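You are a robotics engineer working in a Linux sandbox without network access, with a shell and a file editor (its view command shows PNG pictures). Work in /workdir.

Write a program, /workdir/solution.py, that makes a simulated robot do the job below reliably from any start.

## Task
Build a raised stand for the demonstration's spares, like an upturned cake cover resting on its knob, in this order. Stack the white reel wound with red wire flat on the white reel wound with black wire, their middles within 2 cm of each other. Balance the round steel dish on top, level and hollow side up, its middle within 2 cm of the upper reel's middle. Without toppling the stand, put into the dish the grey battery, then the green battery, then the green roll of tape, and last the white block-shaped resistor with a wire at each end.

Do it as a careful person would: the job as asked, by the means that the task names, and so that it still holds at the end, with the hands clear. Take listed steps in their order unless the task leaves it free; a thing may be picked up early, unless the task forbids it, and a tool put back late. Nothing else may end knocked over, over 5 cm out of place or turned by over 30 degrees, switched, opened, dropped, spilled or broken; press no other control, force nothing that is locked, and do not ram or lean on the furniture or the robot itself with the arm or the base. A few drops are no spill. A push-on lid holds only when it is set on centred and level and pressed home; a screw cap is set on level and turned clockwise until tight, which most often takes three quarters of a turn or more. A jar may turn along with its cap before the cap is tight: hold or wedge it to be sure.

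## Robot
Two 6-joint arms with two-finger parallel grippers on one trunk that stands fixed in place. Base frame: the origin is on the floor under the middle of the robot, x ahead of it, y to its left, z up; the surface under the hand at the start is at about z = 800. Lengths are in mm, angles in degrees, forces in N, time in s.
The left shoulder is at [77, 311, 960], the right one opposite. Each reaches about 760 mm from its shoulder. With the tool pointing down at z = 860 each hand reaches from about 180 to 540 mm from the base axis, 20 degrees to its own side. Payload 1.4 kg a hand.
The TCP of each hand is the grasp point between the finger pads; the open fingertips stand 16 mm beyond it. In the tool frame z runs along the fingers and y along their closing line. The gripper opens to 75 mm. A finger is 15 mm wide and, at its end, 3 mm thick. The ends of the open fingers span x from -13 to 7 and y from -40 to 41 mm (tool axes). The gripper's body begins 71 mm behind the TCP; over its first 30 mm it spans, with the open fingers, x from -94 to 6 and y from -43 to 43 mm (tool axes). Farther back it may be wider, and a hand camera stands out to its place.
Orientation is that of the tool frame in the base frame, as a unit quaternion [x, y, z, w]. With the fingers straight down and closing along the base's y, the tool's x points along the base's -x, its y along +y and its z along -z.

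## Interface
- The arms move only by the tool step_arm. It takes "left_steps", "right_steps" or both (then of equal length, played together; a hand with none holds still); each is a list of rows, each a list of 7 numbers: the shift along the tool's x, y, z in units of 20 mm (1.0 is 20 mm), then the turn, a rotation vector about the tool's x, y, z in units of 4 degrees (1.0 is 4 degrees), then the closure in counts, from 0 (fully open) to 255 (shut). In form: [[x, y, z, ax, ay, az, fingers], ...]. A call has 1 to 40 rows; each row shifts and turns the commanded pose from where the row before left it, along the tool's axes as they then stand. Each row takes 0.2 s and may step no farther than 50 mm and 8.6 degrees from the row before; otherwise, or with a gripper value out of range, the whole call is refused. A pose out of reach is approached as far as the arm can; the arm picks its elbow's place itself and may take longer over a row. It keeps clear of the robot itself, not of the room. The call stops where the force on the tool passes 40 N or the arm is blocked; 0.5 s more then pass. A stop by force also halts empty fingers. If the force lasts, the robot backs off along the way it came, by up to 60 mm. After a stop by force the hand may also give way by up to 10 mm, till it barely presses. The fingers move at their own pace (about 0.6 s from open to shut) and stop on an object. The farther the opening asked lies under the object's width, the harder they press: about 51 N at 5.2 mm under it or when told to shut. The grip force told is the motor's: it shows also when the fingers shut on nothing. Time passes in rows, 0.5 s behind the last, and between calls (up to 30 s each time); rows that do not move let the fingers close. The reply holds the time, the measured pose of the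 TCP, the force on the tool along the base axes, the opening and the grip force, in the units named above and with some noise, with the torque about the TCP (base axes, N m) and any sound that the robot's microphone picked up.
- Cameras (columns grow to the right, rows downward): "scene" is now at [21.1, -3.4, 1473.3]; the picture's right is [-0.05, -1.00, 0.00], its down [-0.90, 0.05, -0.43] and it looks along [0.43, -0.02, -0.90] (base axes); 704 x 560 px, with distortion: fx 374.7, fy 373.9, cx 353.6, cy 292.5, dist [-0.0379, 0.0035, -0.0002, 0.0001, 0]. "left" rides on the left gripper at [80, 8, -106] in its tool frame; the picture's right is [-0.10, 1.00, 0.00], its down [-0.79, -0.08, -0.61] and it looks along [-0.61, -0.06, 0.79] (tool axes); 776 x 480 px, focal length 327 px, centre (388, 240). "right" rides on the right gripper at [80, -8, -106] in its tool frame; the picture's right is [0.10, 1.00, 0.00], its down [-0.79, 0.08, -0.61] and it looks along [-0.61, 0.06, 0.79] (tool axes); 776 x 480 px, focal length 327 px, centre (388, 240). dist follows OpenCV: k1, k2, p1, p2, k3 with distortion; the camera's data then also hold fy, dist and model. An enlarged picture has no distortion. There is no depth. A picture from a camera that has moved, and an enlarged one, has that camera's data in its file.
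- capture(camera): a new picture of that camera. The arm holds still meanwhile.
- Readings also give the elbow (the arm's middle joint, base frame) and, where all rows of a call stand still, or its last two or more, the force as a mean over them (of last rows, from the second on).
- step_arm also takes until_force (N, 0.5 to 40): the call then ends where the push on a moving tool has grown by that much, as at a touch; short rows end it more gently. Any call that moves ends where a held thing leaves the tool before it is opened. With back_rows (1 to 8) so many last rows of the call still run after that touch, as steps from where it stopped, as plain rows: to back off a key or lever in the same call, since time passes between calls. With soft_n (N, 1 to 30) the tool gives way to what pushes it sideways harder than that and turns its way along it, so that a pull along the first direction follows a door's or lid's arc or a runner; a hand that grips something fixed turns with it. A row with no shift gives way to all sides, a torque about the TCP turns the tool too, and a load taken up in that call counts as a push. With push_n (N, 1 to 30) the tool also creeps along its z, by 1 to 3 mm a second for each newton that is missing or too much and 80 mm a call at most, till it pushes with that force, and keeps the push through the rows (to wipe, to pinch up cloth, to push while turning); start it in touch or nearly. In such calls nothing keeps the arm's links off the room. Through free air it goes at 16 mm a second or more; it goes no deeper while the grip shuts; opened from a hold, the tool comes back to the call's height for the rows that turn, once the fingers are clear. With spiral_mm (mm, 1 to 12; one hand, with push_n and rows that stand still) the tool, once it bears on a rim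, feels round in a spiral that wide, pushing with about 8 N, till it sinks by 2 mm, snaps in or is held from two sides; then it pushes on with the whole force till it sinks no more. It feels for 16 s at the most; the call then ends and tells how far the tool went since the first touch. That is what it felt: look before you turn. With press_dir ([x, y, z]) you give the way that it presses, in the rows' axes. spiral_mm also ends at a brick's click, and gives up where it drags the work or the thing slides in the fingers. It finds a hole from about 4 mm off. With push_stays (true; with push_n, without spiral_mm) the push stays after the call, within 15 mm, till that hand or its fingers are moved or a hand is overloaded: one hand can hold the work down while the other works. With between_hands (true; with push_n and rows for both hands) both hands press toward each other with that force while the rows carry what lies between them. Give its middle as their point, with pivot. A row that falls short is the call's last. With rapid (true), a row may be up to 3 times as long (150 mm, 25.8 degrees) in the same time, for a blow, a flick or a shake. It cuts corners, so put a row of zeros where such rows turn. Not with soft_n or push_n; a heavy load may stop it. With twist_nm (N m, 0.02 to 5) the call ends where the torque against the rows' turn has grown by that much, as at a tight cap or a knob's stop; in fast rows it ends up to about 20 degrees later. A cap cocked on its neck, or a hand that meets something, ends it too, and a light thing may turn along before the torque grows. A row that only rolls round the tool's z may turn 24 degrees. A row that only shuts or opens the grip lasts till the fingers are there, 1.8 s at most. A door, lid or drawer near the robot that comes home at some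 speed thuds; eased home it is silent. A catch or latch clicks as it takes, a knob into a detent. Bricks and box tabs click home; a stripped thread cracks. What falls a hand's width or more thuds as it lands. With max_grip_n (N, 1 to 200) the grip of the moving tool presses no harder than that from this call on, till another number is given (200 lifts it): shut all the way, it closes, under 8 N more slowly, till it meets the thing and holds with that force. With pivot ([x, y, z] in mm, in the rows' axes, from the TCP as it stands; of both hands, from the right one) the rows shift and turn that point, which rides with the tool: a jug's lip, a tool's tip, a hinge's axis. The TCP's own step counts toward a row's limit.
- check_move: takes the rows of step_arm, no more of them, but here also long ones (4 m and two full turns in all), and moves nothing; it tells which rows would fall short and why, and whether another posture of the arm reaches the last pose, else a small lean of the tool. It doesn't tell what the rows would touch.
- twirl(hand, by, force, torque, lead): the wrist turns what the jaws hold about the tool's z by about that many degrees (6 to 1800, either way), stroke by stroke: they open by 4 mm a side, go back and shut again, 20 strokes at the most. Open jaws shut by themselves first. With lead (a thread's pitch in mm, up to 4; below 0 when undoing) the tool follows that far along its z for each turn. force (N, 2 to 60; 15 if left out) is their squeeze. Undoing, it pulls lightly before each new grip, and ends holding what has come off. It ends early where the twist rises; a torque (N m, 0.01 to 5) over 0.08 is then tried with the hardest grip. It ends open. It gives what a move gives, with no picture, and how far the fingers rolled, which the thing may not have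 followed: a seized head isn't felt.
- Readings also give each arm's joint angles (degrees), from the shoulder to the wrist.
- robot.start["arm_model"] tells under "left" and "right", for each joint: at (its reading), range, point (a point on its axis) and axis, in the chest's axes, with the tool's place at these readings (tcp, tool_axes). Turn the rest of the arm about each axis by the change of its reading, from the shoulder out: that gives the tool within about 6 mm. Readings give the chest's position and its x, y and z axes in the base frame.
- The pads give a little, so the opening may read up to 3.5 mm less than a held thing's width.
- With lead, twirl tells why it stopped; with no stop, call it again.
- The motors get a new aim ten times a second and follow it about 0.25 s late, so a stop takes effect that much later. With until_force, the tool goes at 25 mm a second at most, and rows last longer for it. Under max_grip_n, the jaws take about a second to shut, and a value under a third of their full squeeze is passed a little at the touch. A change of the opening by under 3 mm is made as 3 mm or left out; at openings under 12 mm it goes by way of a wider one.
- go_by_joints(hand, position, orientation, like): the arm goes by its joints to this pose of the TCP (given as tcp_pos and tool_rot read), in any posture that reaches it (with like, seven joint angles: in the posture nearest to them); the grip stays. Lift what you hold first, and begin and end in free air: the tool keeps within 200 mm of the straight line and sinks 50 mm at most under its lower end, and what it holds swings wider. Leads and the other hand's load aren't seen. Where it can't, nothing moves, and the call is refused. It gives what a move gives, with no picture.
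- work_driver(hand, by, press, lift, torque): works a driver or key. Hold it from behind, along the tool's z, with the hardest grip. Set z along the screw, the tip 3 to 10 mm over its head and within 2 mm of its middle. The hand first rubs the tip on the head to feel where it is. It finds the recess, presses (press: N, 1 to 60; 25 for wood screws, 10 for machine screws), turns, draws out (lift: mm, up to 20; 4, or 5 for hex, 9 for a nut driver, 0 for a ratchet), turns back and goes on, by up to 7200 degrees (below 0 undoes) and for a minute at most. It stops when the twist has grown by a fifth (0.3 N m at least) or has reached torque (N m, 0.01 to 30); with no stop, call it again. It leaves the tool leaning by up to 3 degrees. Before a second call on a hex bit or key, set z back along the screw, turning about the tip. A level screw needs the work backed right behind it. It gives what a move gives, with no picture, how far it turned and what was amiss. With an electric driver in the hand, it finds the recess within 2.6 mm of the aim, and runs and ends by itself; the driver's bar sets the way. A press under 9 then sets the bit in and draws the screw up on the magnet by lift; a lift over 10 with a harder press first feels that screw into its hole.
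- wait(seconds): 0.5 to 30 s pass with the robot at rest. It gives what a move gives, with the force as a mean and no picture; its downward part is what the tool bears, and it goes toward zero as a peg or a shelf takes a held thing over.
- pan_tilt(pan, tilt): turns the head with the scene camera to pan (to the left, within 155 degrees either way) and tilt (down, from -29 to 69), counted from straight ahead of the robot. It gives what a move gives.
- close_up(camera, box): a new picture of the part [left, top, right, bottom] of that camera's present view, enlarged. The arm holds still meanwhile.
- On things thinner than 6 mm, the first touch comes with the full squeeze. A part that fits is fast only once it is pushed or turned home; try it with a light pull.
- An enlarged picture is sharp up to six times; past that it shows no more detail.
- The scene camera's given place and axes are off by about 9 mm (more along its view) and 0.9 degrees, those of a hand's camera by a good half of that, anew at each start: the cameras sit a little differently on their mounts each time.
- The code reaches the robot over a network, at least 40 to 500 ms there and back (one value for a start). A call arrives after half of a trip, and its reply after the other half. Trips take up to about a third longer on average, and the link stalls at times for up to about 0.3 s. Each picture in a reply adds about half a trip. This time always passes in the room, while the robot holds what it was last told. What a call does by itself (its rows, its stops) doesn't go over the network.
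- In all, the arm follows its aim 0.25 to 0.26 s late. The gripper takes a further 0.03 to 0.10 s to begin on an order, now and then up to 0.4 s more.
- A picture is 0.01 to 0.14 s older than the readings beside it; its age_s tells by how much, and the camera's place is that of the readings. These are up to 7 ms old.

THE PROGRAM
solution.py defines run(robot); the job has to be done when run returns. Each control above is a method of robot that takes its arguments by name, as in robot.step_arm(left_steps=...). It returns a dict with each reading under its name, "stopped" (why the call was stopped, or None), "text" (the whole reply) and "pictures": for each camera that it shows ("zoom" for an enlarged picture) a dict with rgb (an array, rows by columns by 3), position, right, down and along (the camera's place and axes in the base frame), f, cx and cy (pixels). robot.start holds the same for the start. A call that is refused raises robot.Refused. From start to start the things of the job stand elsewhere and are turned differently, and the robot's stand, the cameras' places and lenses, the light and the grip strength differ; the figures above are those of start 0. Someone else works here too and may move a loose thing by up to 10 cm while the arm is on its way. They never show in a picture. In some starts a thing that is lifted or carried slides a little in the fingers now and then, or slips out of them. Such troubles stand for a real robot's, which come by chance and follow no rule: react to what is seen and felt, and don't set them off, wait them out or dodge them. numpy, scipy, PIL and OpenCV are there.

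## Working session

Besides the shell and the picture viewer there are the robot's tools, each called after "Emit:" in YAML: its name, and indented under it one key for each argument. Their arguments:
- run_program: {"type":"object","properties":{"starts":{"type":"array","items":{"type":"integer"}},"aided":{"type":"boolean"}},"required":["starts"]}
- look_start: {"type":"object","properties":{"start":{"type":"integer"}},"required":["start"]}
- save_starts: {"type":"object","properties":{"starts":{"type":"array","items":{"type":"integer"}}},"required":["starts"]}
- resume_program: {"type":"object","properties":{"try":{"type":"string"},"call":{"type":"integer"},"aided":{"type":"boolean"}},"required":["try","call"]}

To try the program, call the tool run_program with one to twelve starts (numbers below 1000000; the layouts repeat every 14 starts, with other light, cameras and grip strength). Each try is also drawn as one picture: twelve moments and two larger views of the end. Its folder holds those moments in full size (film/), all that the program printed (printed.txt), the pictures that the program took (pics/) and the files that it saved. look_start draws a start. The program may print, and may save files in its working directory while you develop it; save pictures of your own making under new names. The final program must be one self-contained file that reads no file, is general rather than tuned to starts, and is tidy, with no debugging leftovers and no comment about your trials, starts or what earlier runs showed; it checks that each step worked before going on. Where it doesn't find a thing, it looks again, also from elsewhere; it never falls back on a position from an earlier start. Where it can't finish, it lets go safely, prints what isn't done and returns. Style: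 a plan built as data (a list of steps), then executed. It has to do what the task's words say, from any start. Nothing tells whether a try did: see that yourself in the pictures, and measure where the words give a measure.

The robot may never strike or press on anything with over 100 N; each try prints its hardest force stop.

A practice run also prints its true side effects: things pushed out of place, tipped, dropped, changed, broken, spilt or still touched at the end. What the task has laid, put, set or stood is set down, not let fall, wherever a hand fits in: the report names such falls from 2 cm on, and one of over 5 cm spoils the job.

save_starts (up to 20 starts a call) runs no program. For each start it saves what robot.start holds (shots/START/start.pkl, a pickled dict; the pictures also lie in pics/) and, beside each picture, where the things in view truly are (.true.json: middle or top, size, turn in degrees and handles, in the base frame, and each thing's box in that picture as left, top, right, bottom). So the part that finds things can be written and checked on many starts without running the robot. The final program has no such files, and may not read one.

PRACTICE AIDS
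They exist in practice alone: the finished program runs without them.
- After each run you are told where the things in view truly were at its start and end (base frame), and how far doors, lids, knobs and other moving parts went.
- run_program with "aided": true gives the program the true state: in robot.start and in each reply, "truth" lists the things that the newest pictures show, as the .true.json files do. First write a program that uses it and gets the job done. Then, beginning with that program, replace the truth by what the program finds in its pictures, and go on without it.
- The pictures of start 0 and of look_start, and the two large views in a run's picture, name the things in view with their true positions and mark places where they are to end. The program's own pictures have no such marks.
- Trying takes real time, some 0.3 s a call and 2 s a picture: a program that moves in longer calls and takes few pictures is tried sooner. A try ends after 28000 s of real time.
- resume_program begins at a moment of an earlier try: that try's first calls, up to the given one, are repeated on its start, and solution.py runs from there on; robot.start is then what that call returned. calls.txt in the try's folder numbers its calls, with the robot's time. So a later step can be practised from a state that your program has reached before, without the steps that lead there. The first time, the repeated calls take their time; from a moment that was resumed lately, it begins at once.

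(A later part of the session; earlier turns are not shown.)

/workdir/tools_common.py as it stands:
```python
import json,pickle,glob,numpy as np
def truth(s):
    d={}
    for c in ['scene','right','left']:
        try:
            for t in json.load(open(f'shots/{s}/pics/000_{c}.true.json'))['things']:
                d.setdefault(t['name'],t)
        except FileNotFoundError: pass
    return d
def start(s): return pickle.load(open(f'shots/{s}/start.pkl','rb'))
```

View /tmp/m0.png

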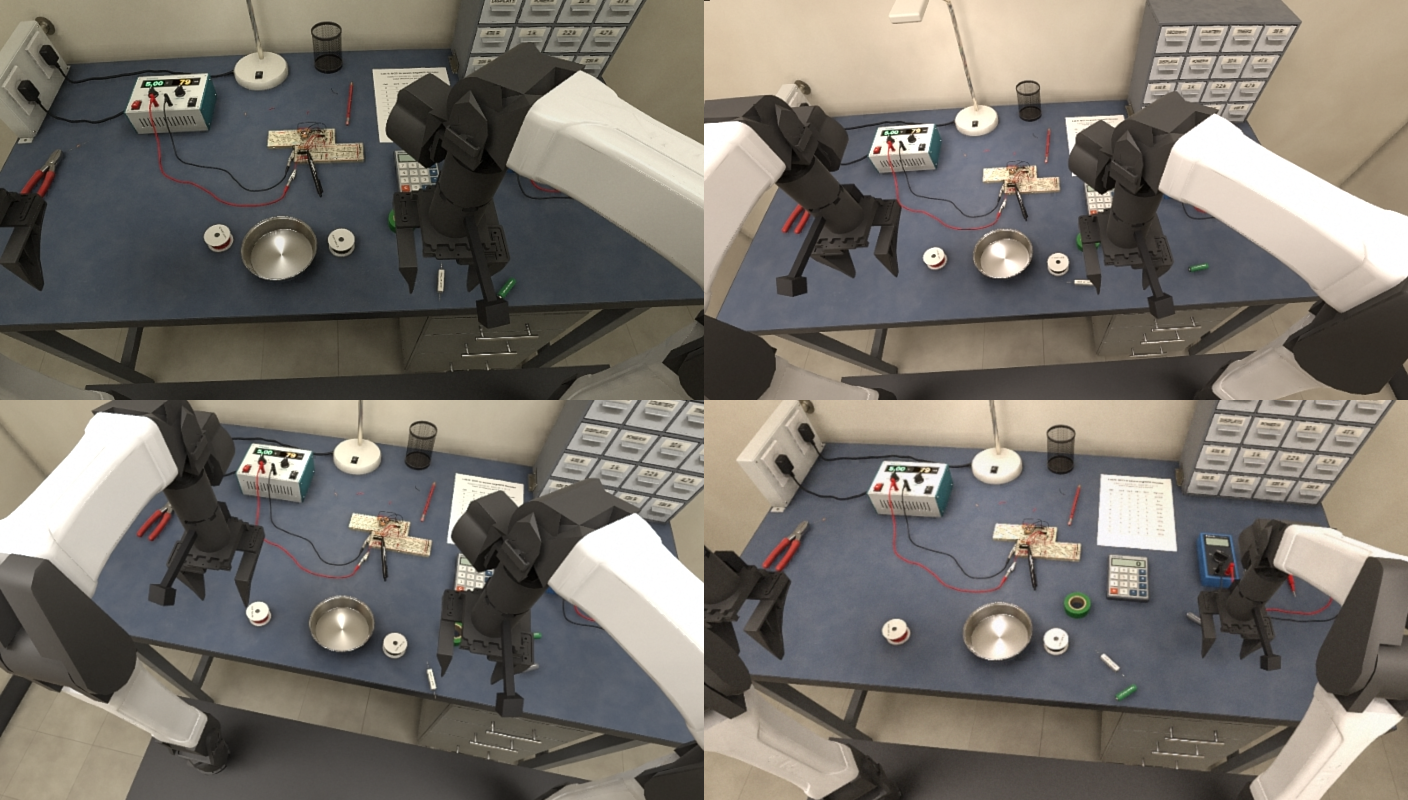

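View /tmp/m1.png

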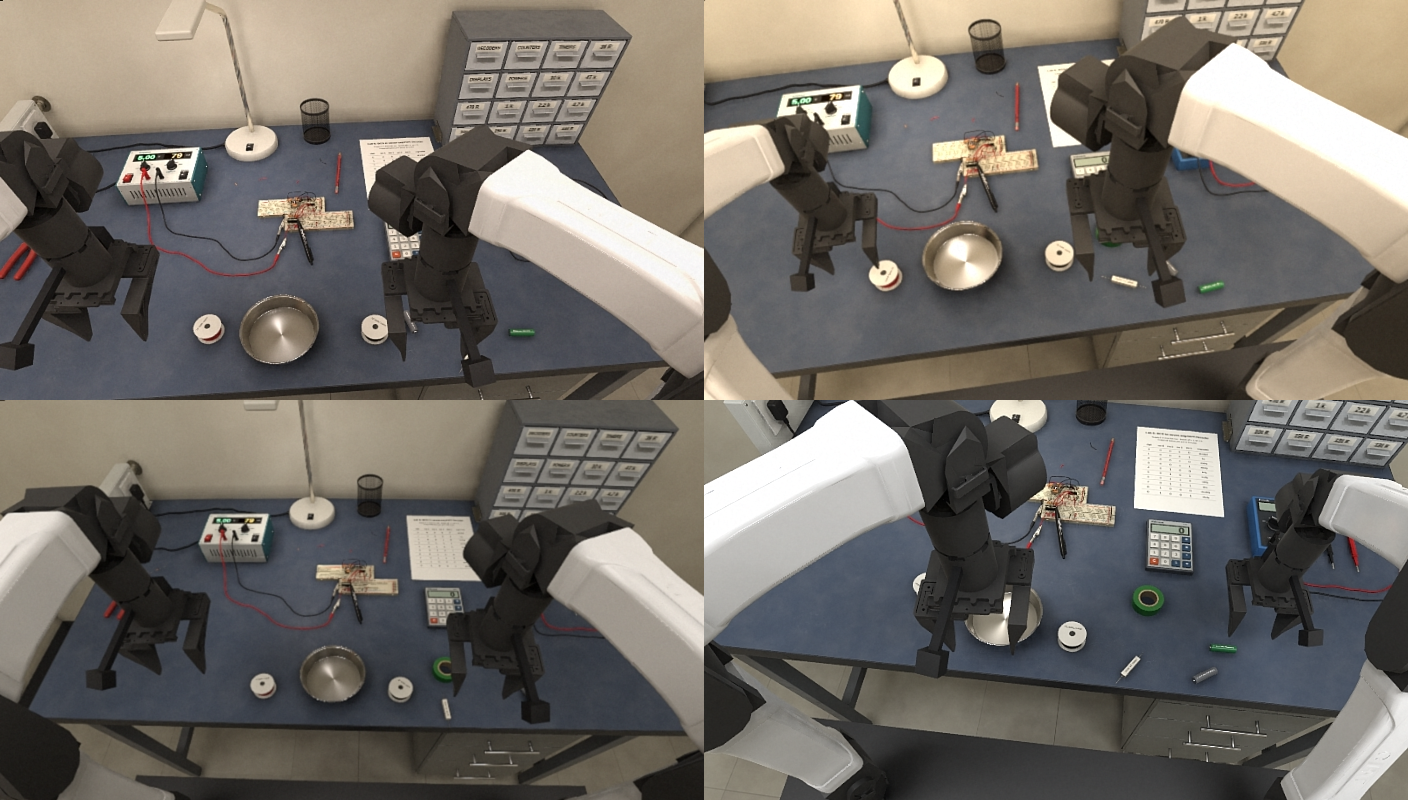

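```bash
cd /workdir; mkdir -p dev; mv tools_common.py dev/; cat > dev/kin.py <<'E'
import numpy as np
from scipy.spatial.transform import Rotation as Rot
from scipy.optimize import least_squares
class Kin:
    def __init__(s,m,chest=(0,0,960)):
        s.at=np.array(m['at']); s.ax=np.array(m['axis']); s.pt=np.array(m['point']); s.rg=np.array(m['range'])
        s.tcp=np.array(m['tcp']); s.R=np.array(m['tool_axes']).T; s.c=np.array(chest,float)
        s.idx=[i for i in range(7) if np.linalg.norm(s.ax[i])>0.5]
    def fk(s,q):
        R=np.eye(3); t=np.zeros(3)
        for i in s.idx:
            Ri=Rot.from_rotvec(s.ax[i]/np.linalg.norm(s.ax[i])*np.radians(q[i]-s.at[i])).as_matrix()
            ti=s.pt[i]-Ri@s.pt[i]
            t=R@ti+t; R=R@Ri
        return R@s.tcp+t+s.c, R@s.R
    def ik(s,p,R,q0=None):
        q=np.array(s.at if q0 is None else q0,float)
        def f(x):
            qq=q.copy(); qq[s.idx]=x
            a,b=s.fk(qq)
            return np.r_[a-p,200*Rot.from_matrix(b@R.T).as_rotvec()]
        lo,hi=s.rg[s.idx,0],s.rg[s.idx,1]
        r=least_squares(f,np.clip(q[s.idx],lo+.01,hi-.01),bounds=(lo,hi))
        q[s.idx]=r.x
        return q,np.linalg.norm(r.fun)
def down(yaw,lean=0,side=0):
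    R0=np.array([[-1,0,0],[0,1,0],[0,0,-1.]])
    return Rot.from_euler('z',yaw,degrees=True).as_matrix()@Rot.from_euler('y',-lean,degrees=True).as_matrix()@Rot.from_euler('x',side,degrees=True).as_matrix()@R0
E
cat > /tmp/a.py <<'E'
import sys; sys.path.insert(0,'dev')
from tools_common import *; from kin import *
np.set_printoptions(precision=1,suppress=True,linewidth=200)
def proj(p,X):
    d=np.array(X)-p['position']; x,y,z=d@p['right'],d@p['down'],d@p['along']
    x/=z;y/=z
    if 'dist' in p:
        r=x*x+y*y; k=1+p['dist'][0]*r+p['dist'][1]*r*r; x*=k;y*=k
    return np.array([p['cx']+p['f']*x,p['cy']+p.get('fy',p['f'])*y])
for s in range(20):
    st=start(s); o=f'{s:2d} '
    for c in ['scene','left','right']:
        e=[]
        for t in json.load(open(f'shots/{s}/pics/000_{c}.true.json'))['things']:
            if 'box' in t and 'size' in t:
                b=t['box']; e.append(np.array([b[0]+b[2],b[1]+b[3]])/2-proj(st['pictures'][c],t['centre']))
        o+=f" {c} f={st['pictures'][c]['f']:.0f} {np.median(e,0) if e else None}"
    print(o)
st=start(0)
k=Kin(st['arm_model']['right'])
s3=start(3); print(k.fk(s3['right_joint angles']),s3['right_tcp_pos'])
for z in (815,860,950,1000,1050):
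  for lean in (0,15,30):
    ok=[]
    for r in range(100,700,10):
        q,e=k.ik(np.array([60+r,-300,z]),down(0,lean))
        if e<0.5: ok.append(r)
    print(z,lean,ok[:1],ok[-1:])
for r in (250,300,400,450,480): print(r,k.ik(np.array([60+r,-300,815]),down(0,0)))
E
python3 /tmp/a.py
```

```text
 0  scene f=375 [ 3.  -0.9] left f=327 [-3.9 11.9] right f=327 [ -2.7 -11. ]
 1  scene f=296 [ 3. -0.] left f=327 [13.9 -7.5] right f=327 [ 1.  -2.9]
 2  scene f=324 [0.6 0.7] left f=327 [-21.3 -12.7] right f=327 [-4.  -9.9]
 3  scene f=355 [-8.1 -1.4] left f=327 [31.8 -3.1] right f=327 [-5.6  8.8]
 4  scene f=388 [2.4 1.9] left f=327 [10.5  4.2] right f=327 [19.   4.6]
 5  scene f=389 [1.6 3.7] left f=327 [-11.4 -20.5] right f=327 [ 3.7 -3.8]
 6  scene f=322 [0.6 7.6] left f=327 [  5.1 -12.8] right f=327 [ 9.6 -7.1]
 7  scene f=384 [  0.1 -11.4] left f=327 [-2.4 -9.8] right f=327 [1.5 8.2]
 8  scene f=337 [-3.  -1.7] left f=327 [-18.  -28.5] right f=327 [9.3 4.4]
 9  scene f=340 [-4.6 -3.8] left f=327 [-15.1  -6.3] right f=327 [-2.3 -2.4]
10  scene f=385 [-0.6 -1.5] left f=327 [33.1 37.4] right f=327 [16.1 18.5]
11  scene f=304 [5. 2.] left f=327 [ -2.9 -16.5] right f=327 [  6.7 -21.8]
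12  scene f=300 [ 2.  -2.8] left f=327 [-2.3 18.4] right f=327 [ -7.1 -15.3]
13  scene f=382 [12.  -0.7] left f=327 [-14.3   9.1] right f=327 [ 7.4 -4.5]
14  scene f=326 [-4.1  2.8] left f=327 [ 8.8 -1.8] right f=327 [  3.4 -17.2]
15  scene f=330 [-6.6  0.2] left f=327 [ 2.1 -7. ] right f=327 [-0.4 -5.7]
16  scene f=307 [3.1 0.8] left f=327 [ -7.3 -20. ] right f=327 [ -4.7 -11.5]
17  scene f=349 [ 0.  -3.5] left f=327 [ 26.6 -10.1] right f=327 [-8.1 -1.5]
18  scene f=386 [-3.6 -3.1] left f=327 [3.4 4. ] right f=327 [20.3  2.4]
19  scene f=344 [ 0.8 -2.6] left f=327 [-33.4  -6.6] right f=327 [4.8 1.9]
(array([ 397.1, -303.4,  884.5]), array([[-1.,  0.,  0.],
       [ 0.,  1., -0.],
       [-0., -0., -1.]])) [397.0, -303.3, 884.6]
815 0 [100] [480]
815 15 [100] [540]
815 30 [100] [610]
860 0 [100] [470]
860 15 [100] [530]
860 30 [100] [600]
950 0 [100] [410]
950 15 [100] [500]
950 30 [100] [560]
1000 0 [100] [350]
1000 15 [100] [460]
1000 30 [100] [540]
1050 0 [] []
1050 15 [120] [410]
1050 30 [100] [500]
250 (array([  0. ,  16.9,   0. , 125.4,  37.7,  90. ,  -0. ]), np.float64(2.643110725619867e-13))
300 (array([  0. ,  26. ,   0. , 112.1,  42. ,  90. ,  -0. ]), np.float64(1.9372139557422615e-13))
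400 (array([ 0. , 45.5,  0. , 79.1, 55.4, 90. , -0. ]), np.float64(1.3582881405581635e-13))
450 (array([ 0. , 58.6,  0. , 54.8, 66.6, 90. , -0. ]), np.float64(2.521779648295378e-13))
480 (array([ 0. , 72.9,  0. , 26.8, 80.3, 90. , -0. ]), np.float64(2.308156344332902e-13))
```

```bash
cd /workdir; cat > solution.py <<'E'
import numpy as np, pickle
from scipy.spatial.transform import Rotation as Rot
np.set_printoptions(precision=2,suppress=True,linewidth=200)
def down(yaw,lean=0,side=0):
    R0=np.array([[-1,0,0],[0,1,0],[0,0,-1.]])
    return Rot.from_euler('z',yaw,degrees=True).as_matrix()@Rot.from_euler('y',-lean,degrees=True).as_matrix()@Rot.from_euler('x',side,degrees=True).as_matrix()@R0
LOG=[]
def run(robot):
    st={'r':robot.start}
    def rec(tag,r):
        LOG.append((tag,r)); st['r']=r; return r
    def pose(h): return np.array(st['r'][h+'_tcp_pos']),Rot.from_quat(st['r'][h+'_tool_rot']).as_matrix()
    def show(tag,h,p=None,R=None):
        a,b=pose(h); r=st['r']
        print(tag,'t',r['t'],a,'' if p is None else a-p,'' if R is None else np.degrees(Rot.from_matrix(b@R.T).as_rotvec()),r[h+'_ft_force'],r[h+'_gripper_width'],r['stopped'],list(r['pictures']))
    def rows(p0,R0,p1,R1,g=0,step=30,ang=7,hold=0):
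        rv=Rot.from_matrix(R0.T@R1).as_rotvec()
        n=int(max(1,np.ceil(np.linalg.norm(p1-p0)/step),np.ceil(np.degrees(np.linalg.norm(rv))/ang)))
        out=[];R=R0
        for i in range(n):
            out.append([*(R.T@(p1-p0)/n/20),*(np.degrees(rv)/n/4),g]); R=R@Rot.from_rotvec(rv/n).as_matrix()
        return [[float(v) for v in r] for r in out]+[[0,0,0,0,0,0,g]]*hold
    def go(h,p,R,g=0,**k):
        p=np.array(p,float)
        r=rec('move',robot.step_arm(**{h+'_steps':rows(*pose(h),p,R,g,**k)})); show('go',h,p,R); return r
    rec('start',robot.start)
    T={t['name']:t for t in robot.start['truth']} if isinstance(robot.start['truth'],list) else robot.start['truth']
    print(list(T))
    for h,s in (('left',1),('right',-1)):
        p,R=pose(h); go(h,[p[0],p[1],1000],R)
        r=go(h,[220,s*560,1000],down(s*50))
    print(r['text'])
    r=rec('pan',robot.pan_tilt(pan=0,tilt=58)); print(r['text'])
    r=rec('scene',robot.capture(camera='scene')); print(r['text'][-300:])
    T={t['name']:t for t in r['truth']}
    for n in T:
        if 'size' in T[n] and 'box' in T[n] and 'plug' not in n and 'clip' not in n:
            b=T[n]['box']; c=np.array([b[0]+b[2],b[1]+b[3]])/2
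            r=rec('zoom '+n,robot.close_up(camera='scene',box=[int(c[0]-58),int(c[1]-46),int(c[0]+58),int(c[1]+46)]))
            z=r['pictures']['zoom']; print(n,{k:(v if k!='rgb' else v.shape) for k,v in z.items()},r['t'])
    h='right'
    c=np.array(T['grey penlight cell']['centre'])
    go(h,[c[0]-30,c[1],900],down(0))
    for i in range(3):
        rec('still',robot.step_arm(right_steps=[[0,0,0,0,0,0,0]]*2)); show('still',h)
    for d in (1,1,1,2,2,2,-1,-1,-1,-2,-2,-2,5,-5):
        rec('sm',robot.step_arm(right_steps=[[0,d/20,0,0,0,0,0]]+[[0,0,0,0,0,0,0]])); show(f'dy {d}',h)
    for d in (1,1,1,2,2,2,-1,-1,-1,-2,-2,-2,5,-5):
        rec('sm',robot.step_arm(right_steps=[[0,0,d/20,0,0,0,0]]+[[0,0,0,0,0,0,0]])); show(f'dz {d}',h)
    for n,h in (('grey penlight cell','right'),('green penlight cell','right'),('insulating tape','right'),('cement power resistor','right'),('red reel of hook-up wire','left'),('steel parts dish','left')):
        c=np.array(T[n]['centre'])
        if 'red' in n: go('right',[220,-560,1000],down(-50))
        go(h,[c[0]-10,c[1],890],down(0,5))
        r=rec('hand '+n,robot.capture(camera=h))
        r=rec('handzoom '+n,robot.close_up(camera=h,box=[268,120,508,300]))
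        z=r['pictures']['zoom']; print(n,{k:(v if k!='rgb' else v.shape) for k,v in z.items()},r['t'])
    for g in (128,255):
        rec('grip',robot.step_arm(left_steps=[[0,0,0,0,0,0,g]]*4)); show(f'g {g}','left')
        rec(f'grip {g}',robot.capture(camera='left'))
    pickle.dump(LOG,open('log.pkl','wb'))
E
```

```text
(no output)
```

Emit:
run_program:
  starts: [0]
  aided: true

```text
start 0: the program crashed; ended at 9 s after 6 calls; force stops 0; side effects: none; picture: runs/002_start0/film.png
truly, at the start (base frame, mm): red reel of hook-up wire middle [477.0, 265.0, 812.0], turned -150.0 degrees; black reel of hook-up wire middle [454.0, 7.0, 812.0], turned 18.0 degrees; steel parts dish middle [430.0, 130.0, 821.0], turned -90.0 degrees; green penlight cell middle [335.0, -314.0, 807.0], turned 136.0 degrees; insulating tape middle [507.0, -126.0, 809.0], turned -50.0 degrees; cement power resistor middle [359.0, -188.0, 804.0], turned -11.0 degrees; calculator clear key middle [591.0, -141.0, 816.0], slid to -0.0 (shut 0.0, open 2.0); calculator zero key middle [591.0, -164.0, 816.0], slid to -0.0 (shut 0.0, open 2.0); calculator equals key middle [591.0, -187.0, 816.0], slid to -0.0 (shut 0.0, open 2.0); calculator plus key middle [591.0, -210.0, 816.0], slid to -0.0 (shut 0.0, open 2.0); calculator one key middle [614.0, -141.0, 816.0], slid to -0.0 (shut 0.0, open 2.0); calculator two key middle [614.0, -164.0, 816.0], slid to -0.0 (shut 0.0, open 2.0); calculator three key middle [614.0, -187.0, 816.0], slid to -0.0 (shut 0.0, open 2.0); calculator minus key middle [614.0, -210.0, 816.0], slid to -0.0 (shut 0.0, open 2.0)
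truly, at the end (base frame, mm): red reel of hook-up wire middle [477.0, 265.0, 812.0], turned -150.0 degrees; black reel of hook-up wire middle [454.0, 7.0, 812.0], turned 18.0 degrees; steel parts dish middle [430.0, 130.0, 821.0], turned -90.0 degrees; grey penlight cell middle [545.0, -266.0, 807.0], turned -90.0 degrees; green penlight cell middle [335.0, -314.0, 807.0], turned 136.0 degrees; insulating tape middle [507.0, -126.0, 809.0], turned -50.0 degrees; cement power resistor middle [359.0, -188.0, 804.0], turned -11.0 degrees
truly, parts that move: calculator clear key slides from 0 (shut) to 2 (open) mm: -0 at the start, -0 to -0 on the way, -0 at the end; calculator zero key slides from 0 (shut) to 2 (open) mm: -0 at the start, -0 to -0 on the way, -0 at the end; calculator equals key slides from 0 (shut) to 2 (open) mm: -0 at the start, -0 to -0 on the way, -0 at the end; calculator plus key slides from 0 (shut) to 2 (open) mm: -0 at the start, -0 to -0 on the way, -0 at the end; calculator one key slides from 0 (shut) to 2 (open) mm: -0 at the start, -0 to -0 on the way, -0 at the end; calculator two key slides from 0 (shut) to 2 (open) mm: -0 at the start, -0 to -0 on the way, -0 at the end; calculator three key slides from 0 (shut) to 2 (open) mm: -0 at the start, -0 to -0 on the way, -0 at the end; calculator minus key slides from 0 (shut) to 2 (open) mm: -0 at the start, -0 to -0 on the way, -0 at the end
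] [0.8 0.  0.3] [-0.34  0.34 -0.11] [2.2, 3.0, 2.6] 75.1 None []
go t 8.0 [ 220.4 -559.2  997.9] [ 0.4  0.8 -2.1] [ 0.01 -0.26  0.46] [-2.1, 6.0, -2.7] 75.1 None []
t: 8.0
left_tcp_pos: [218.4, 559.1, 1001.4]
left_tool_rot: [-0.421, 0.907, 0.004, 0.006]
left_ft_force: [-2.1, -3.9, -1.9]
left_wrist_torque: [0.06, 0.04, -0.01]
left_gripper_width: 75.1
left_grip_force: 0.1
left_joint angles: [-57.4, 16.0, 0.0, 81.2, 81.9, 90.0, -7.6]
left_elbow: [110.0, 378.1, 1214.1]
right_tcp_pos: [220.4, -559.2, 997.9]
right_tool_rot: [0.419, 0.908, 0.001, 0.002]
right_ft_force: [-2.1, 6.0, -2.7]
right_wrist_torque: [-0.03, -0.02, -0.02]
right_gripper_width: 75.1
right_grip_force: 0.1
right_joint angles: [-57.3, 16.8, 0.0, 81.1, 81.9, 89.8, -7.6]
right_elbow: [112.0, -380.9, 1212.9]
right joints allow a turn about the tool's z of: [130.0, -110.0]
chest position: [-0.1, -0.1, 960.1]
chest axes: [[1.0, 0.0, 0.0], [0.0, 1.0, 0.0], [0.0, 0.0, 1.0]]
head pan, tilt: [-2.9, 64.2]
t: 9.2
left_tcp_pos: [218.4, 559.1, 1001.5]
left_tool_rot: [-0.421, 0.907, 0.004, 0.006]
left_ft_force: [-0.9, -3.5, -1.7]
left_wrist_torque: [0.01, 0.04, 0.01]
left_gripper_width: 75.1
left_grip_force: 0.1
left_joint angles: [-57.4, 16.1, 0.0, 81.2, 81.9, 90.0, -7.6]
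left_elbow: [110.0, 378.1, 1214.1]
right_tcp_pos: [220.4, -559.4, 997.9]
right_tool_rot: [0.42, 0.907, 0.0, 0.003]
right_ft_force: [-1.9, 3.5, -1.7]
right_wrist_torque: [-0.07, 0.0, -0.03]
right_gripper_width: 75.1
right_grip_force: 0.1
right_joint angles: [-57.3, 16.8, 0.0, 81.1, 81.8, 89.8, -7.6]
right_elbow: [112.0, -380.9, 1212.9]
chest position: [-0.1, -0.1, 960.1]
chest axes: [[1.0, 0.0, 0.0], [0.0, 1.0, 0.0], [0.0, 0.0, 1.0]]
head pan, tilt: [0.0, 58.1]
taken
Traceback (most recent call last):
  File "solution.py", line 43, in run
    go(h,[c[0]-30,c[1],900],down(0))
    ~~^^^^^^^^^^^^^^^^^^^^^^^^^^^^^^
  File "solution.py", line 25, in go
    r=rec('move',robot.step_arm(**{h+'_steps':rows(*pose(h),p,R,g,**k)})); show('go',h,p,R); return r
                                                    ~~~~^^^
  File "solution.py", line 12, in pose
    def pose(h): return np.array(st['r'][h+'_tcp_pos']),Rot.from_quat(st['r'][h+'_tool_rot']).as_matrix()
                                 ~~~~~~~^^^^^^^^^^^^^^
KeyError: 'right_tcp_pos'
```

Emit:
run_program:
  starts: [0]
  aided: true

```text
start 0: the program crashed; ended at 47 s after 41 calls; force stops 0; side effects: none; picture: runs/003_start0/film.png
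truly, at the start (base frame, mm): red reel of hook-up wire middle [477.0, 265.0, 812.0], turned -150.0 degrees; black reel of hook-up wire middle [454.0, 7.0, 812.0], turned 18.0 degrees; steel parts dish middle [430.0, 130.0, 821.0], turned -90.0 degrees; green penlight cell middle [335.0, -314.0, 807.0], turned 136.0 degrees; insulating tape middle [507.0, -126.0, 809.0], turned -50.0 degrees; cement power resistor middle [359.0, -188.0, 804.0], turned -11.0 degrees; calculator clear key middle [591.0, -141.0, 816.0], slid to -0.0 (shut 0.0, open 2.0); calculator zero key middle [591.0, -164.0, 816.0], slid to -0.0 (shut 0.0, open 2.0); calculator equals key middle [591.0, -187.0, 816.0], slid to -0.0 (shut 0.0, open 2.0); calculator plus key middle [591.0, -210.0, 816.0], slid to -0.0 (shut 0.0, open 2.0); calculator one key middle [614.0, -141.0, 816.0], slid to -0.0 (shut 0.0, open 2.0); calculator two key middle [614.0, -164.0, 816.0], slid to -0.0 (shut 0.0, open 2.0); calculator three key middle [614.0, -187.0, 816.0], slid to -0.0 (shut 0.0, open 2.0); calculator minus key middle [614.0, -210.0, 816.0], slid to -0.0 (shut 0.0, open 2.0)
truly, at the end (base frame, mm): red reel of hook-up wire middle [477.0, 265.0, 812.0], turned -150.0 degrees; black reel of hook-up wire middle [454.0, 7.0, 812.0], turned 18.0 degrees; steel parts dish middle [430.0, 130.0, 821.0], turned -90.0 degrees; grey penlight cell middle [545.0, -266.0, 807.0], turned -90.0 degrees; green penlight cell middle [335.0, -314.0, 807.0], turned 136.0 degrees; insulating tape middle [507.0, -126.0, 809.0], turned -50.0 degrees; cement power resistor middle [359.0, -188.0, 804.0], turned -11.0 degrees; calculator plus key middle [591.0, -210.0, 816.0], slid to -0.0 (shut 0.0, open 2.0);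 calculator minus key middle [614.0, -210.0, 816.0], slid to -0.0 (shut 0.0, open 2.0); calculator equals key middle [591.0, -187.0, 816.0], slid to -0.0 (shut 0.0, open 2.0); calculator three key middle [614.0, -187.0, 816.0], slid to -0.0 (shut 0.0, open 2.0); calculator times key middle [636.0, -210.0, 816.0], slid to -0.0 (shut 0.0, open 2.0); calculator zero key middle [591.0, -164.0, 816.0], slid to -0.0 (shut 0.0, open 2.0); calculator six key middle [636.0, -187.0, 816.0], slid to -0.0 (shut 0.0, open 2.0); calculator two key middle [614.0, -164.0, 816.0], slid to -0.0 (shut 0.0, open 2.0); calculator divide key middle [659.0, -210.0, 816.0], slid to -0.0 (shut 0.0, open 2.0)
truly, parts that move: calculator clear key slides from 0 (shut) to 2 (open) mm: -0 at the start, -0 to -0 on the way, -0 at the end; calculator zero key slides from 0 (shut) to 2 (open) mm: -0 at the start, -0 to -0 on the way, -0 at the end; calculator equals key slides from 0 (shut) to 2 (open) mm: -0 at the start, -0 to -0 on the way, -0 at the end; calculator plus key slides from 0 (shut) to 2 (open) mm: -0 at the start, -0 to -0 on the way, -0 at the end; calculator one key slides from 0 (shut) to 2 (open) mm: -0 at the start, -0 to -0 on the way, -0 at the end; calculator two key slides from 0 (shut) to 2 (open) mm: -0 at the start, -0 to -0 on the way, -0 at the end; calculator three key slides from 0 (shut) to 2 (open) mm: -0 at the start, -0 to -0 on the way, -0 at the end; calculator minus key slides from 0 (shut) to 2 (open) mm: -0 at the start, -0 to -0 on the way, -0 at the end
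]
dy 1 t 17.4 [ 511.3 -273.   905.9]   [4.4, -0.2, 1.7] 75.1 None []
dy 1 t 18.4 [ 511.7 -272.6  905.2]   [3.1, -0.5, 1.5] 75.1 None []
dy 1 t 19.5 [ 511.8 -271.2  905.4]   [-1.4, -0.7, -0.5] 75.1 None []
dy 2 t 20.5 [ 511.5 -269.6  904.3]   [-11.6, -0.8, -1.9] 75.1 None []
dy 2 t 21.6 [ 511.6 -267.   904.3]   [1.6, -1.0, 0.2] 75.1 None []
dy 2 t 22.6 [ 511.6 -265.4  904.3]   [0.6, -0.2, 0.6] 75.1 None []
dy -1 t 23.7 [ 511.6 -265.3  904.3]   [1.5, 0.3, 0.9] 75.1 None []
dy -1 t 24.7 [ 511.9 -265.7  904.3]   [-2.5, -0.4, -0.7] 75.1 None []
dy -1 t 25.8 [ 511.8 -265.6  903.5]   [-3.9, 0.3, -0.1] 75.1 None []
dy -2 t 26.8 [ 512.3 -266.9  904.9]   [6.8, 0.2, 1.7] 75.1 None []
dy -2 t 27.9 [ 512.  -267.7  904.6]   [0.5, 1.1, 1.1] 75.1 None []
dy -2 t 28.9 [ 512.1 -269.3  904.3]   [2.3, 0.7, 1.1] 75.1 None []
dy 5 t 30.0 [ 512.1 -267.5  904.4]   [0.5, 0.0, 0.6] 75.1 None []
dy -5 t 31.0 [ 512.  -269.7  904.4]   [2.2, 0.9, 0.0] 75.1 None []
dz 1 t 32.1 [ 511.8 -269.7  902.6]   [2.5, -0.1, 1.6] 75.1 None []
dz 1 t 33.1 [ 511.8 -269.7  902.6]   [2.2, 0.8, 0.6] 75.1 None []
dz 1 t 34.3 [ 511.4 -269.9  899.6]   [-8.6, -0.7, -1.5] 75.1 None []
dz 2 t 35.3 [ 512.4 -269.6  899.5]   [2.5, 0.1, 0.8] 75.1 None []
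dz 2 t 36.4 [ 512.  -269.7  896.6]   [2.3, 0.4, 0.4] 75.1 None []
dz 2 t 37.4 [ 511.2 -269.9  892.9]   [1.3, -0.1, 0.7] 75.1 None []
dz -1 t 38.5 [ 511.2 -270.   893. ]   [0.5, 0.2, 0.1] 75.1 None []
dz -1 t 39.5 [ 511.1 -270.   893.1]   [-2.0, 0.0, -1.3] 75.1 None []
dz -1 t 40.6 [ 510.9 -270.1  893.8]   [-2.9, 1.0, -1.6] 75.1 None []
dz -2 t 41.6 [ 510.8 -270.2  896.6]   [-2.3, -0.8, -0.9] 75.1 None []
dz -2 t 42.7 [ 511.2 -270.3  898.4]   [-3.0, -0.4, -1.0] 75.1 None []
dz -2 t 43.7 [ 511.9 -270.1  901.8]   [-2.1, 1.5, -1.8] 75.1 None []
dz 5 t 44.8 [ 512.1 -270.1  898.4]   [1.4, 1.1, 0.8] 75.1 None []
dz -5 t 45.8 [ 510.8 -270.2  901.4]   [-1.9, 0.7, -1.0] 75.1 None []
go t 46.9 [ 535.5 -268.7  895.9] [ 0.5 -2.7  5.9] [ 0.12 -0.5  -0.22] [6.8, -0.3, 0.7] 75.1 None []
Traceback (most recent call last):
  File "solution.py", line 56, in run
    z=r['pictures']['zoom']; print(n,{k:(v if k!='rgb' else v.shape) for k,v in z.items()},r['t'])
                                                                                           ~^^^^^
KeyError: 't'
```

```bash
cd /workdir; head -12 runs/003_start0/printed.txt; python3 - <<'E'
s=open('solution.py').read()
s=s.replace(",r['t'])\n",")\n")
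s=s.replace(" and 'box' in T[n]","")
s=s.replace("b=T[n]['box']; c=np.array([b[0]+b[2],b[1]+b[3]])/2","d=np.array(T[n]['centre'])-P['position']; c=np.array([P['cx'],P['cy']])+P['f']*np.array([d@P['right'],d@P['down']])/(d@P['along'])")
s=s.replace("    T={t['name']:t for t in r['truth']}\n","    T={t['name']:t for t in r['truth']}; P=r['pictures']['scene']; print(r['truth'][0])\n")
s=s.replace("for d in (1,1,1,2,2,2,-1,-1,-1,-2,-2,-2,5,-5)","for d in ()")
open('solution.py','w').write(s)
E
```

```text
go t 1.0 [266.5 457.6 999.2] [ 0.6  0.2 -0.8] [-0.23  0.46 -0.11] [4.0, 2.9, 1.9] 75.1 None []
go t 3.3 [ 219.3  559.  1001.2] [-0.7 -1.   1.2] [ 0.45 -0.42 -0.31] [-0.6, -1.3, -0.3] 75.1 None []
go t 4.3 [ 238.3 -132.7 1000.3] [0.6 0.1 0.3] [-0.23  0.34 -0.11] [3.7, 2.4, 2.6] 75.1 None []
go t 8.0 [ 220.2 -559.5  999.1] [ 0.2  0.5 -0.9] [-0.3  -0.37  0.46] [-2.6, 5.2, -3.3] 75.1 None []
taken
go t 13.2 [ 512.6 -273.4  908.1] [-2.4 -7.4  8.1] [ 0.69 -0.69 -1.6 ] [5.3, -0.7, 2.0] 75.1 None []
still t 14.2 [ 511.3 -273.1  906. ]   [5.8, -0.1, 2.9] 75.1 None []
still t 15.3 [ 511.3 -273.1  906. ]   [5.5, 0.3, 1.5] 75.1 None []
still t 16.3 [ 511.3 -273.1  905.9]   [5.3, -0.3, 2.7] 75.1 None []
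dy 1 t 17.4 [ 511.3 -273.   905.9]   [4.4, -0.2, 1.7] 75.1 None []
dy 1 t 18.4 [ 511.7 -272.6  905.2]   [3.1, -0.5, 1.5] 75.1 None []
dy 1 t 19.5 [ 511.8 -271.2  905.4]   [-1.4, -0.7, -0.5] 75.1 None []
```

Emit:
run_program:
  starts: [0]
  aided: true

```text
start 0: the program ran to its end; ended at 41 s after 40 calls; force stops 0; side effects: none; picture: runs/004_start0/film.png
truly, at the start (base frame, mm): red reel of hook-up wire middle [477.0, 265.0, 812.0], turned -150.0 degrees; black reel of hook-up wire middle [454.0, 7.0, 812.0], turned 18.0 degrees; steel parts dish middle [430.0, 130.0, 821.0], turned -90.0 degrees; green penlight cell middle [335.0, -314.0, 807.0], turned 136.0 degrees; insulating tape middle [507.0, -126.0, 809.0], turned -50.0 degrees; cement power resistor middle [359.0, -188.0, 804.0], turned -11.0 degrees; calculator clear key middle [591.0, -141.0, 816.0], slid to -0.0 (shut 0.0, open 2.0); calculator zero key middle [591.0, -164.0, 816.0], slid to -0.0 (shut 0.0, open 2.0); calculator equals key middle [591.0, -187.0, 816.0], slid to -0.0 (shut 0.0, open 2.0); calculator plus key middle [591.0, -210.0, 816.0], slid to -0.0 (shut 0.0, open 2.0); calculator one key middle [614.0, -141.0, 816.0], slid to -0.0 (shut 0.0, open 2.0); calculator two key middle [614.0, -164.0, 816.0], slid to -0.0 (shut 0.0, open 2.0); calculator three key middle [614.0, -187.0, 816.0], slid to -0.0 (shut 0.0, open 2.0); calculator minus key middle [614.0, -210.0, 816.0], slid to -0.0 (shut 0.0, open 2.0)
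truly, at the end (base frame, mm): red reel of hook-up wire middle [477.0, 265.0, 812.0], turned -150.0 degrees; black reel of hook-up wire middle [454.0, 7.0, 812.0], turned 18.0 degrees; steel parts dish middle [430.0, 130.0, 821.0], turned -90.0 degrees; grey penlight cell middle [545.0, -266.0, 807.0], turned -90.0 degrees; green penlight cell middle [335.0, -314.0, 807.0], turned 136.0 degrees; insulating tape middle [507.0, -126.0, 809.0], turned -50.0 degrees; cement power resistor middle [359.0, -188.0, 804.0], turned -11.0 degrees; pen click button middle [591.0, 51.0, 804.0], slid to -0.0 (shut 0.0, open 6.0); ballpoint pen middle [658.0, 66.0, 811.0], turned -167.0 degrees; black lead alligator clip middle [700.0, 126.0, 803.0], turned -98.0 degrees; ten-way switch block middle [720.0, 93.0, 810.0], turned -90.0 degrees; black lead clip jaw middle [720.0, 117.0, 804.0], turned to 0.1 degrees (shut 0.0, open 21.0); red supply lead middle [661.0, 338.0, 814.0]; calculator clear key middle [591.0, -141.0, 816.0], slid to -0.0 (shut 0.0, open 2.0); black supply lead middle [695.0, 304.0, 815.0]; calculator one key middle [614.0, -141.0, 816.0], slid to -0.0 (shut 0.0, open 2.0)
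truly, parts that move: calculator clear key slides from 0 (shut) to 2 (open) mm: -0 at the start, -0 to -0 on the way, -0 at the end; calculator zero key slides from 0 (shut) to 2 (open) mm: -0 at the start, -0 to -0 on the way, -0 at the end; calculator equals key slides from 0 (shut) to 2 (open) mm: -0 at the start, -0 to -0 on the way, -0 at the end; calculator plus key slides from 0 (shut) to 2 (open) mm: -0 at the start, -0 to -0 on the way, -0 at the end; calculator one key slides from 0 (shut) to 2 (open) mm: -0 at the start, -0 to -0 on the way, -0 at the end; calculator two key slides from 0 (shut) to 2 (open) mm: -0 at the start, -0 to -0 on the way, -0 at the end; calculator three key slides from 0 (shut) to 2 (open) mm: -0 at the start, -0 to -0 on the way, -0 at the end; calculator minus key slides from 0 (shut) to 2 (open) mm: -0 at the start, -0 to -0 on the way, -0 at the end
5.1 None []
still t 16.8 [ 513.2 -273.3  910.5]   [2.1, -0.6, 2.1] 75.1 None []
still t 17.8 [ 513.1 -273.3  910.5]   [3.1, 1.0, 1.8] 75.1 None []
go t 18.9 [ 534.6 -266.5  889.8] [-0.4 -0.5 -0.2] [ 0.12  0.07 -0.22] [-11.5, -0.9, -1.9] 75.1 None []
grey penlight cell {'position': array([ 446.2, -274.5,  987.8]), 'right': array([-0.1 ,  1.  , -0.01]), 'down': array([0.73, 0.07, 0.68]), 'along': array([ 0.67,  0.06, -0.74]), 'f': 872.6, 'cx': 388.0, 'cy': 320.0, 'age_s': 0.12, 'rgb': (480, 776, 3)}
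go t 21.6 [ 325.9 -312.8  885.2] [ 0.9  1.2 -4.8] [-0.46  0.99 -0.02] [4.7, 1.5, 0.0] 75.1 None []
green penlight cell {'position': array([ 239. , -320.2,  984.8]), 'right': array([-0.1 ,  0.99, -0.01]), 'down': array([0.74, 0.08, 0.66]), 'along': array([ 0.66,  0.06, -0.75]), 'f': 872.6, 'cx': 388.0, 'cy': 320.0, 'age_s': 0.093, 'rgb': (480, 776, 3)}
go t 24.6 [ 494.7 -126.9  896.3] [-2.3 -0.9  6.3] [ 0.66 -0.84  0.6 ] [-12.9, -4.4, -1.5] 75.1 None []
insulating tape {'position': array([ 404.4, -137.2,  992.8]), 'right': array([-0.11,  0.99,  0.  ]), 'down': array([0.72, 0.08, 0.69]), 'along': array([ 0.69,  0.08, -0.72]), 'f': 872.6, 'cx': 388.0, 'cy': 320.0, 'age_s': 0.11, 'rgb': (480, 776, 3)}
go t 26.9 [ 348.8 -184.8  885.9] [-0.2  3.2 -4.1] [-0.11  0.76 -0.12] [5.7, 3.2, 0.4] 75.1 None []
cement power resistor {'position': array([ 261.6, -192.3,  985. ]), 'right': array([-0.1 ,  1.  , -0.01]), 'down': array([0.74, 0.08, 0.67]), 'along': array([ 0.67,  0.06, -0.74]), 'f': 872.6, 'cx': 388.0, 'cy': 320.0, 'age_s': 0.115, 'rgb': (480, 776, 3)}
go t 30.9 [ 218.5 -558.  1004.4] [-1.5  2.   4.4] [-0.5  -0.53 -0.41] [-3.7, 5.1, -2.0] 75.1 None []
go t 34.3 [467.6 265.8 893.5] [0.6 0.8 3.5] [-0.83 -0.16  0.65] [-6.5, 0.9, -1.0] 75.1 None []
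red reel of hook-up wire {'position': array([379.2, 273.1, 991.8]), 'right': array([ 0.08,  1.  , -0.  ]), 'down': array([ 0.73, -0.06,  0.68]), 'along': array([ 0.68, -0.06, -0.73]), 'f': 872.6, 'cx': 388.0, 'cy': 320.0, 'age_s': 0.117, 'rgb': (480, 776, 3)}
go t 36.4 [418.8 131.  883.5] [-1.2  1.  -6.5] [ 0.13  0.64 -0.34] [2.8, -0.2, -0.2] 75.1 None []
steel parts dish {'position': array([331. , 138.9, 983.7]), 'right': array([0.1 , 0.99, 0.01]), 'down': array([ 0.74, -0.09,  0.67]), 'along': array([ 0.66, -0.06, -0.74]), 'f': 872.6, 'cx': 388.0, 'cy': 320.0, 'age_s': 0.112, 'rgb': (480, 776, 3)}
g 128 t 38.5 [418.3 131.  883.7]   [-2.0, 0.8, -0.4] 37.1 None []
g 255 t 40.4 [418.5 131.1 883.8]   [-1.6, 0.7, -1.3] 0.0 None []
```

```bash
cd /workdir; ls runs/004_start0 runs/004_start0/pics | grep -v json; sed -n 5,16p runs/004_start0/printed.txt | cut -c1-330; cat > dev/mont.py <<'E'
import sys,numpy as np,cv2
def mont(ims,cols,path,w=None):
    ims=[cv2.imread(i)[:,:,::-1] if isinstance(i,str) else i for i in ims]
    ims=[np.dstack([i]*3) if i.ndim==2 else i for i in ims]
    if w: ims=[cv2.resize(i,(w,int(i.shape[0]*w/i.shape[1])),interpolation=cv2.INTER_AREA) for i in ims]
    H=max(i.shape[0] for i in ims);W=max(i.shape[1] for i in ims)
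    rows=-(-len(ims)//cols); o=np.zeros((H*rows,W*cols,3),np.uint8)
    for k,i in enumerate(ims): o[k//cols*H:k//cols*H+i.shape[0],k%cols*W:k%cols*W+i.shape[1]]=i
    cv2.imwrite(path,o[:,:,::-1])
if __name__=='__main__': mont(sys.argv[4:],int(sys.argv[2]),sys.argv[1],int(sys.argv[3]) or None)
E
python3 - <<'E'
import sys; sys.path.insert(0,'dev')
import pickle; from mont import mont
L=pickle.load(open('runs/004_start0/log.pkl','rb'))
g=lambda t:[list(r['pictures'].values())[0]['rgb'] for k,r in L if k.startswith(t) and r['pictures']]
mont(g('scene')+g('zoom'),4,'/tmp/a.png',480)
mont(g('hand '),2,'/tmp/b.png')
mont(g('handzoom')+g('grip '),3,'/tmp/c.png',620)
E
```

```text
runs/004_start0:
calls.txt
film
film.png
log.pkl
pics
printed.txt
solution.py

runs/004_start0/pics:
000_left.png
000_right.png
000_scene.png
007_scene.png
008_zoom.png
009_zoom.png
010_zoom.png
011_zoom.png
012_zoom.png
013_zoom.png
014_zoom.png
021_right.png
022_zoom.png
025_right.png
026_zoom.png
028_right.png
029_zoom.png
032_right.png
033_zoom.png
037_left.png
038_zoom.png
040_left.png
041_zoom.png
043_left.png
046_left.png
taken
{'name': 'red reel of hook-up wire', 'centre': [477.0, 265.0, 812.0], 'size': [54.0, 54.0, 24.0], 'yaw': -150.0, 'tilt': 0, 'foot_top_z': [800.0, 824.0]}
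red reel of hook-up wire {'position': array([  29.6,    0.1, 1481. ]), 'right': array([ 0., -1.,  0.]), 'down': array([-0.85, -0.  , -0.53]), 'along': array([ 0.53,  0.  , -0.85]), 'f': 2241.4, 'cx': 1096.6, 'cy': 357.2, 'age_s': 0.105, 'rgb': (563, 704, 3)}
black reel of hook-up wire {'position': array([  29.6,    0.1, 1481. ]), 'right': array([ 0., -1.,  0.]), 'down': array([-0.85, -0.  , -0.53]), 'along': array([ 0.53,  0.  , -0.85]), 'f': 2270.4, 'cx': 373.6, 'cy': 302.7, 'age_s': 0.103, 'rgb': (563, 704, 3)}
steel parts dish {'position': array([  29.6,    0.1, 1481. ]), 'right': array([ 0., -1.,  0.]), 'down': array([-0.85, -0.  , -0.53]), 'along': array([ 0.53,  0.  , -0.85]), 'f': 2261.8, 'cx': 737.6, 'cy': 254.0, 'age_s': 0.09, 'rgb': (563, 704, 3)}
grey penlight cell {'position': array([  29.6,    0.1, 1481. ]), 'right': array([ 0., -1.,  0.]), 'down': array([-0.85, -0.  , -0.53]), 'along': array([ 0.53,  0.  , -0.85]), 'f': 2241.4, 'cx': -355.8, 'cy': 502.2, 'age_s': 0.12, 'rgb': (563, 704, 3)}
green penlight cell {'position': array([  29.6,    0.1, 1481. ]), 'right': array([ 0., -1.,  0.]), 'down': array([-0.85, -0.  , -0.53]), 'along': array([ 0.53,  0.  , -0.85]), 'f': 2214.8, 'cx': -606.8, 'cy': -16.1, 'age_s': 0.107, 'rgb': (563, 704, 3)}
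insulating tape {'position': array([  29.6,    0.1, 1481. ]), 'right': array([ 0., -1.,  0.]), 'down': array([-0.85, -0.  , -0.53]), 'along': array([ 0.53,  0.  , -0.85]), 'f': 2263.5, 'cx': 3.7, 'cy': 424.5, 'age_s': 0.104, 'rgb': (563, 704, 3)}
cement power resistor {'position': array([  29.6,    0.1, 1481. ]), 'right': array([ 0., -1.,  0.]), 'down': array([-0.85, -0.  , -0.53]), 'along': array([ 0.53,  0.  , -0.85]), 'f': 2249.8, 'cx': -212.7, 'cy': 47.7, 'age_s': 0.092, 'rgb': (563, 704, 3)}
go t 14.7 [ 509.8 -274.9  908.3] [-5.2 -8.9  8.3] [ 0.57 -0.11 -1.38] [-10.7, -1.0, -2.4] 75.1 None []
still t 15.7 [ 513.2 -273.3  910.6]   [2.9, 0.0, 3.0] 75.1 None []
still t 16.8 [ 513.2 -273.3  910.5]   [2.1, -0.6, 2.1] 75.1 None []
```

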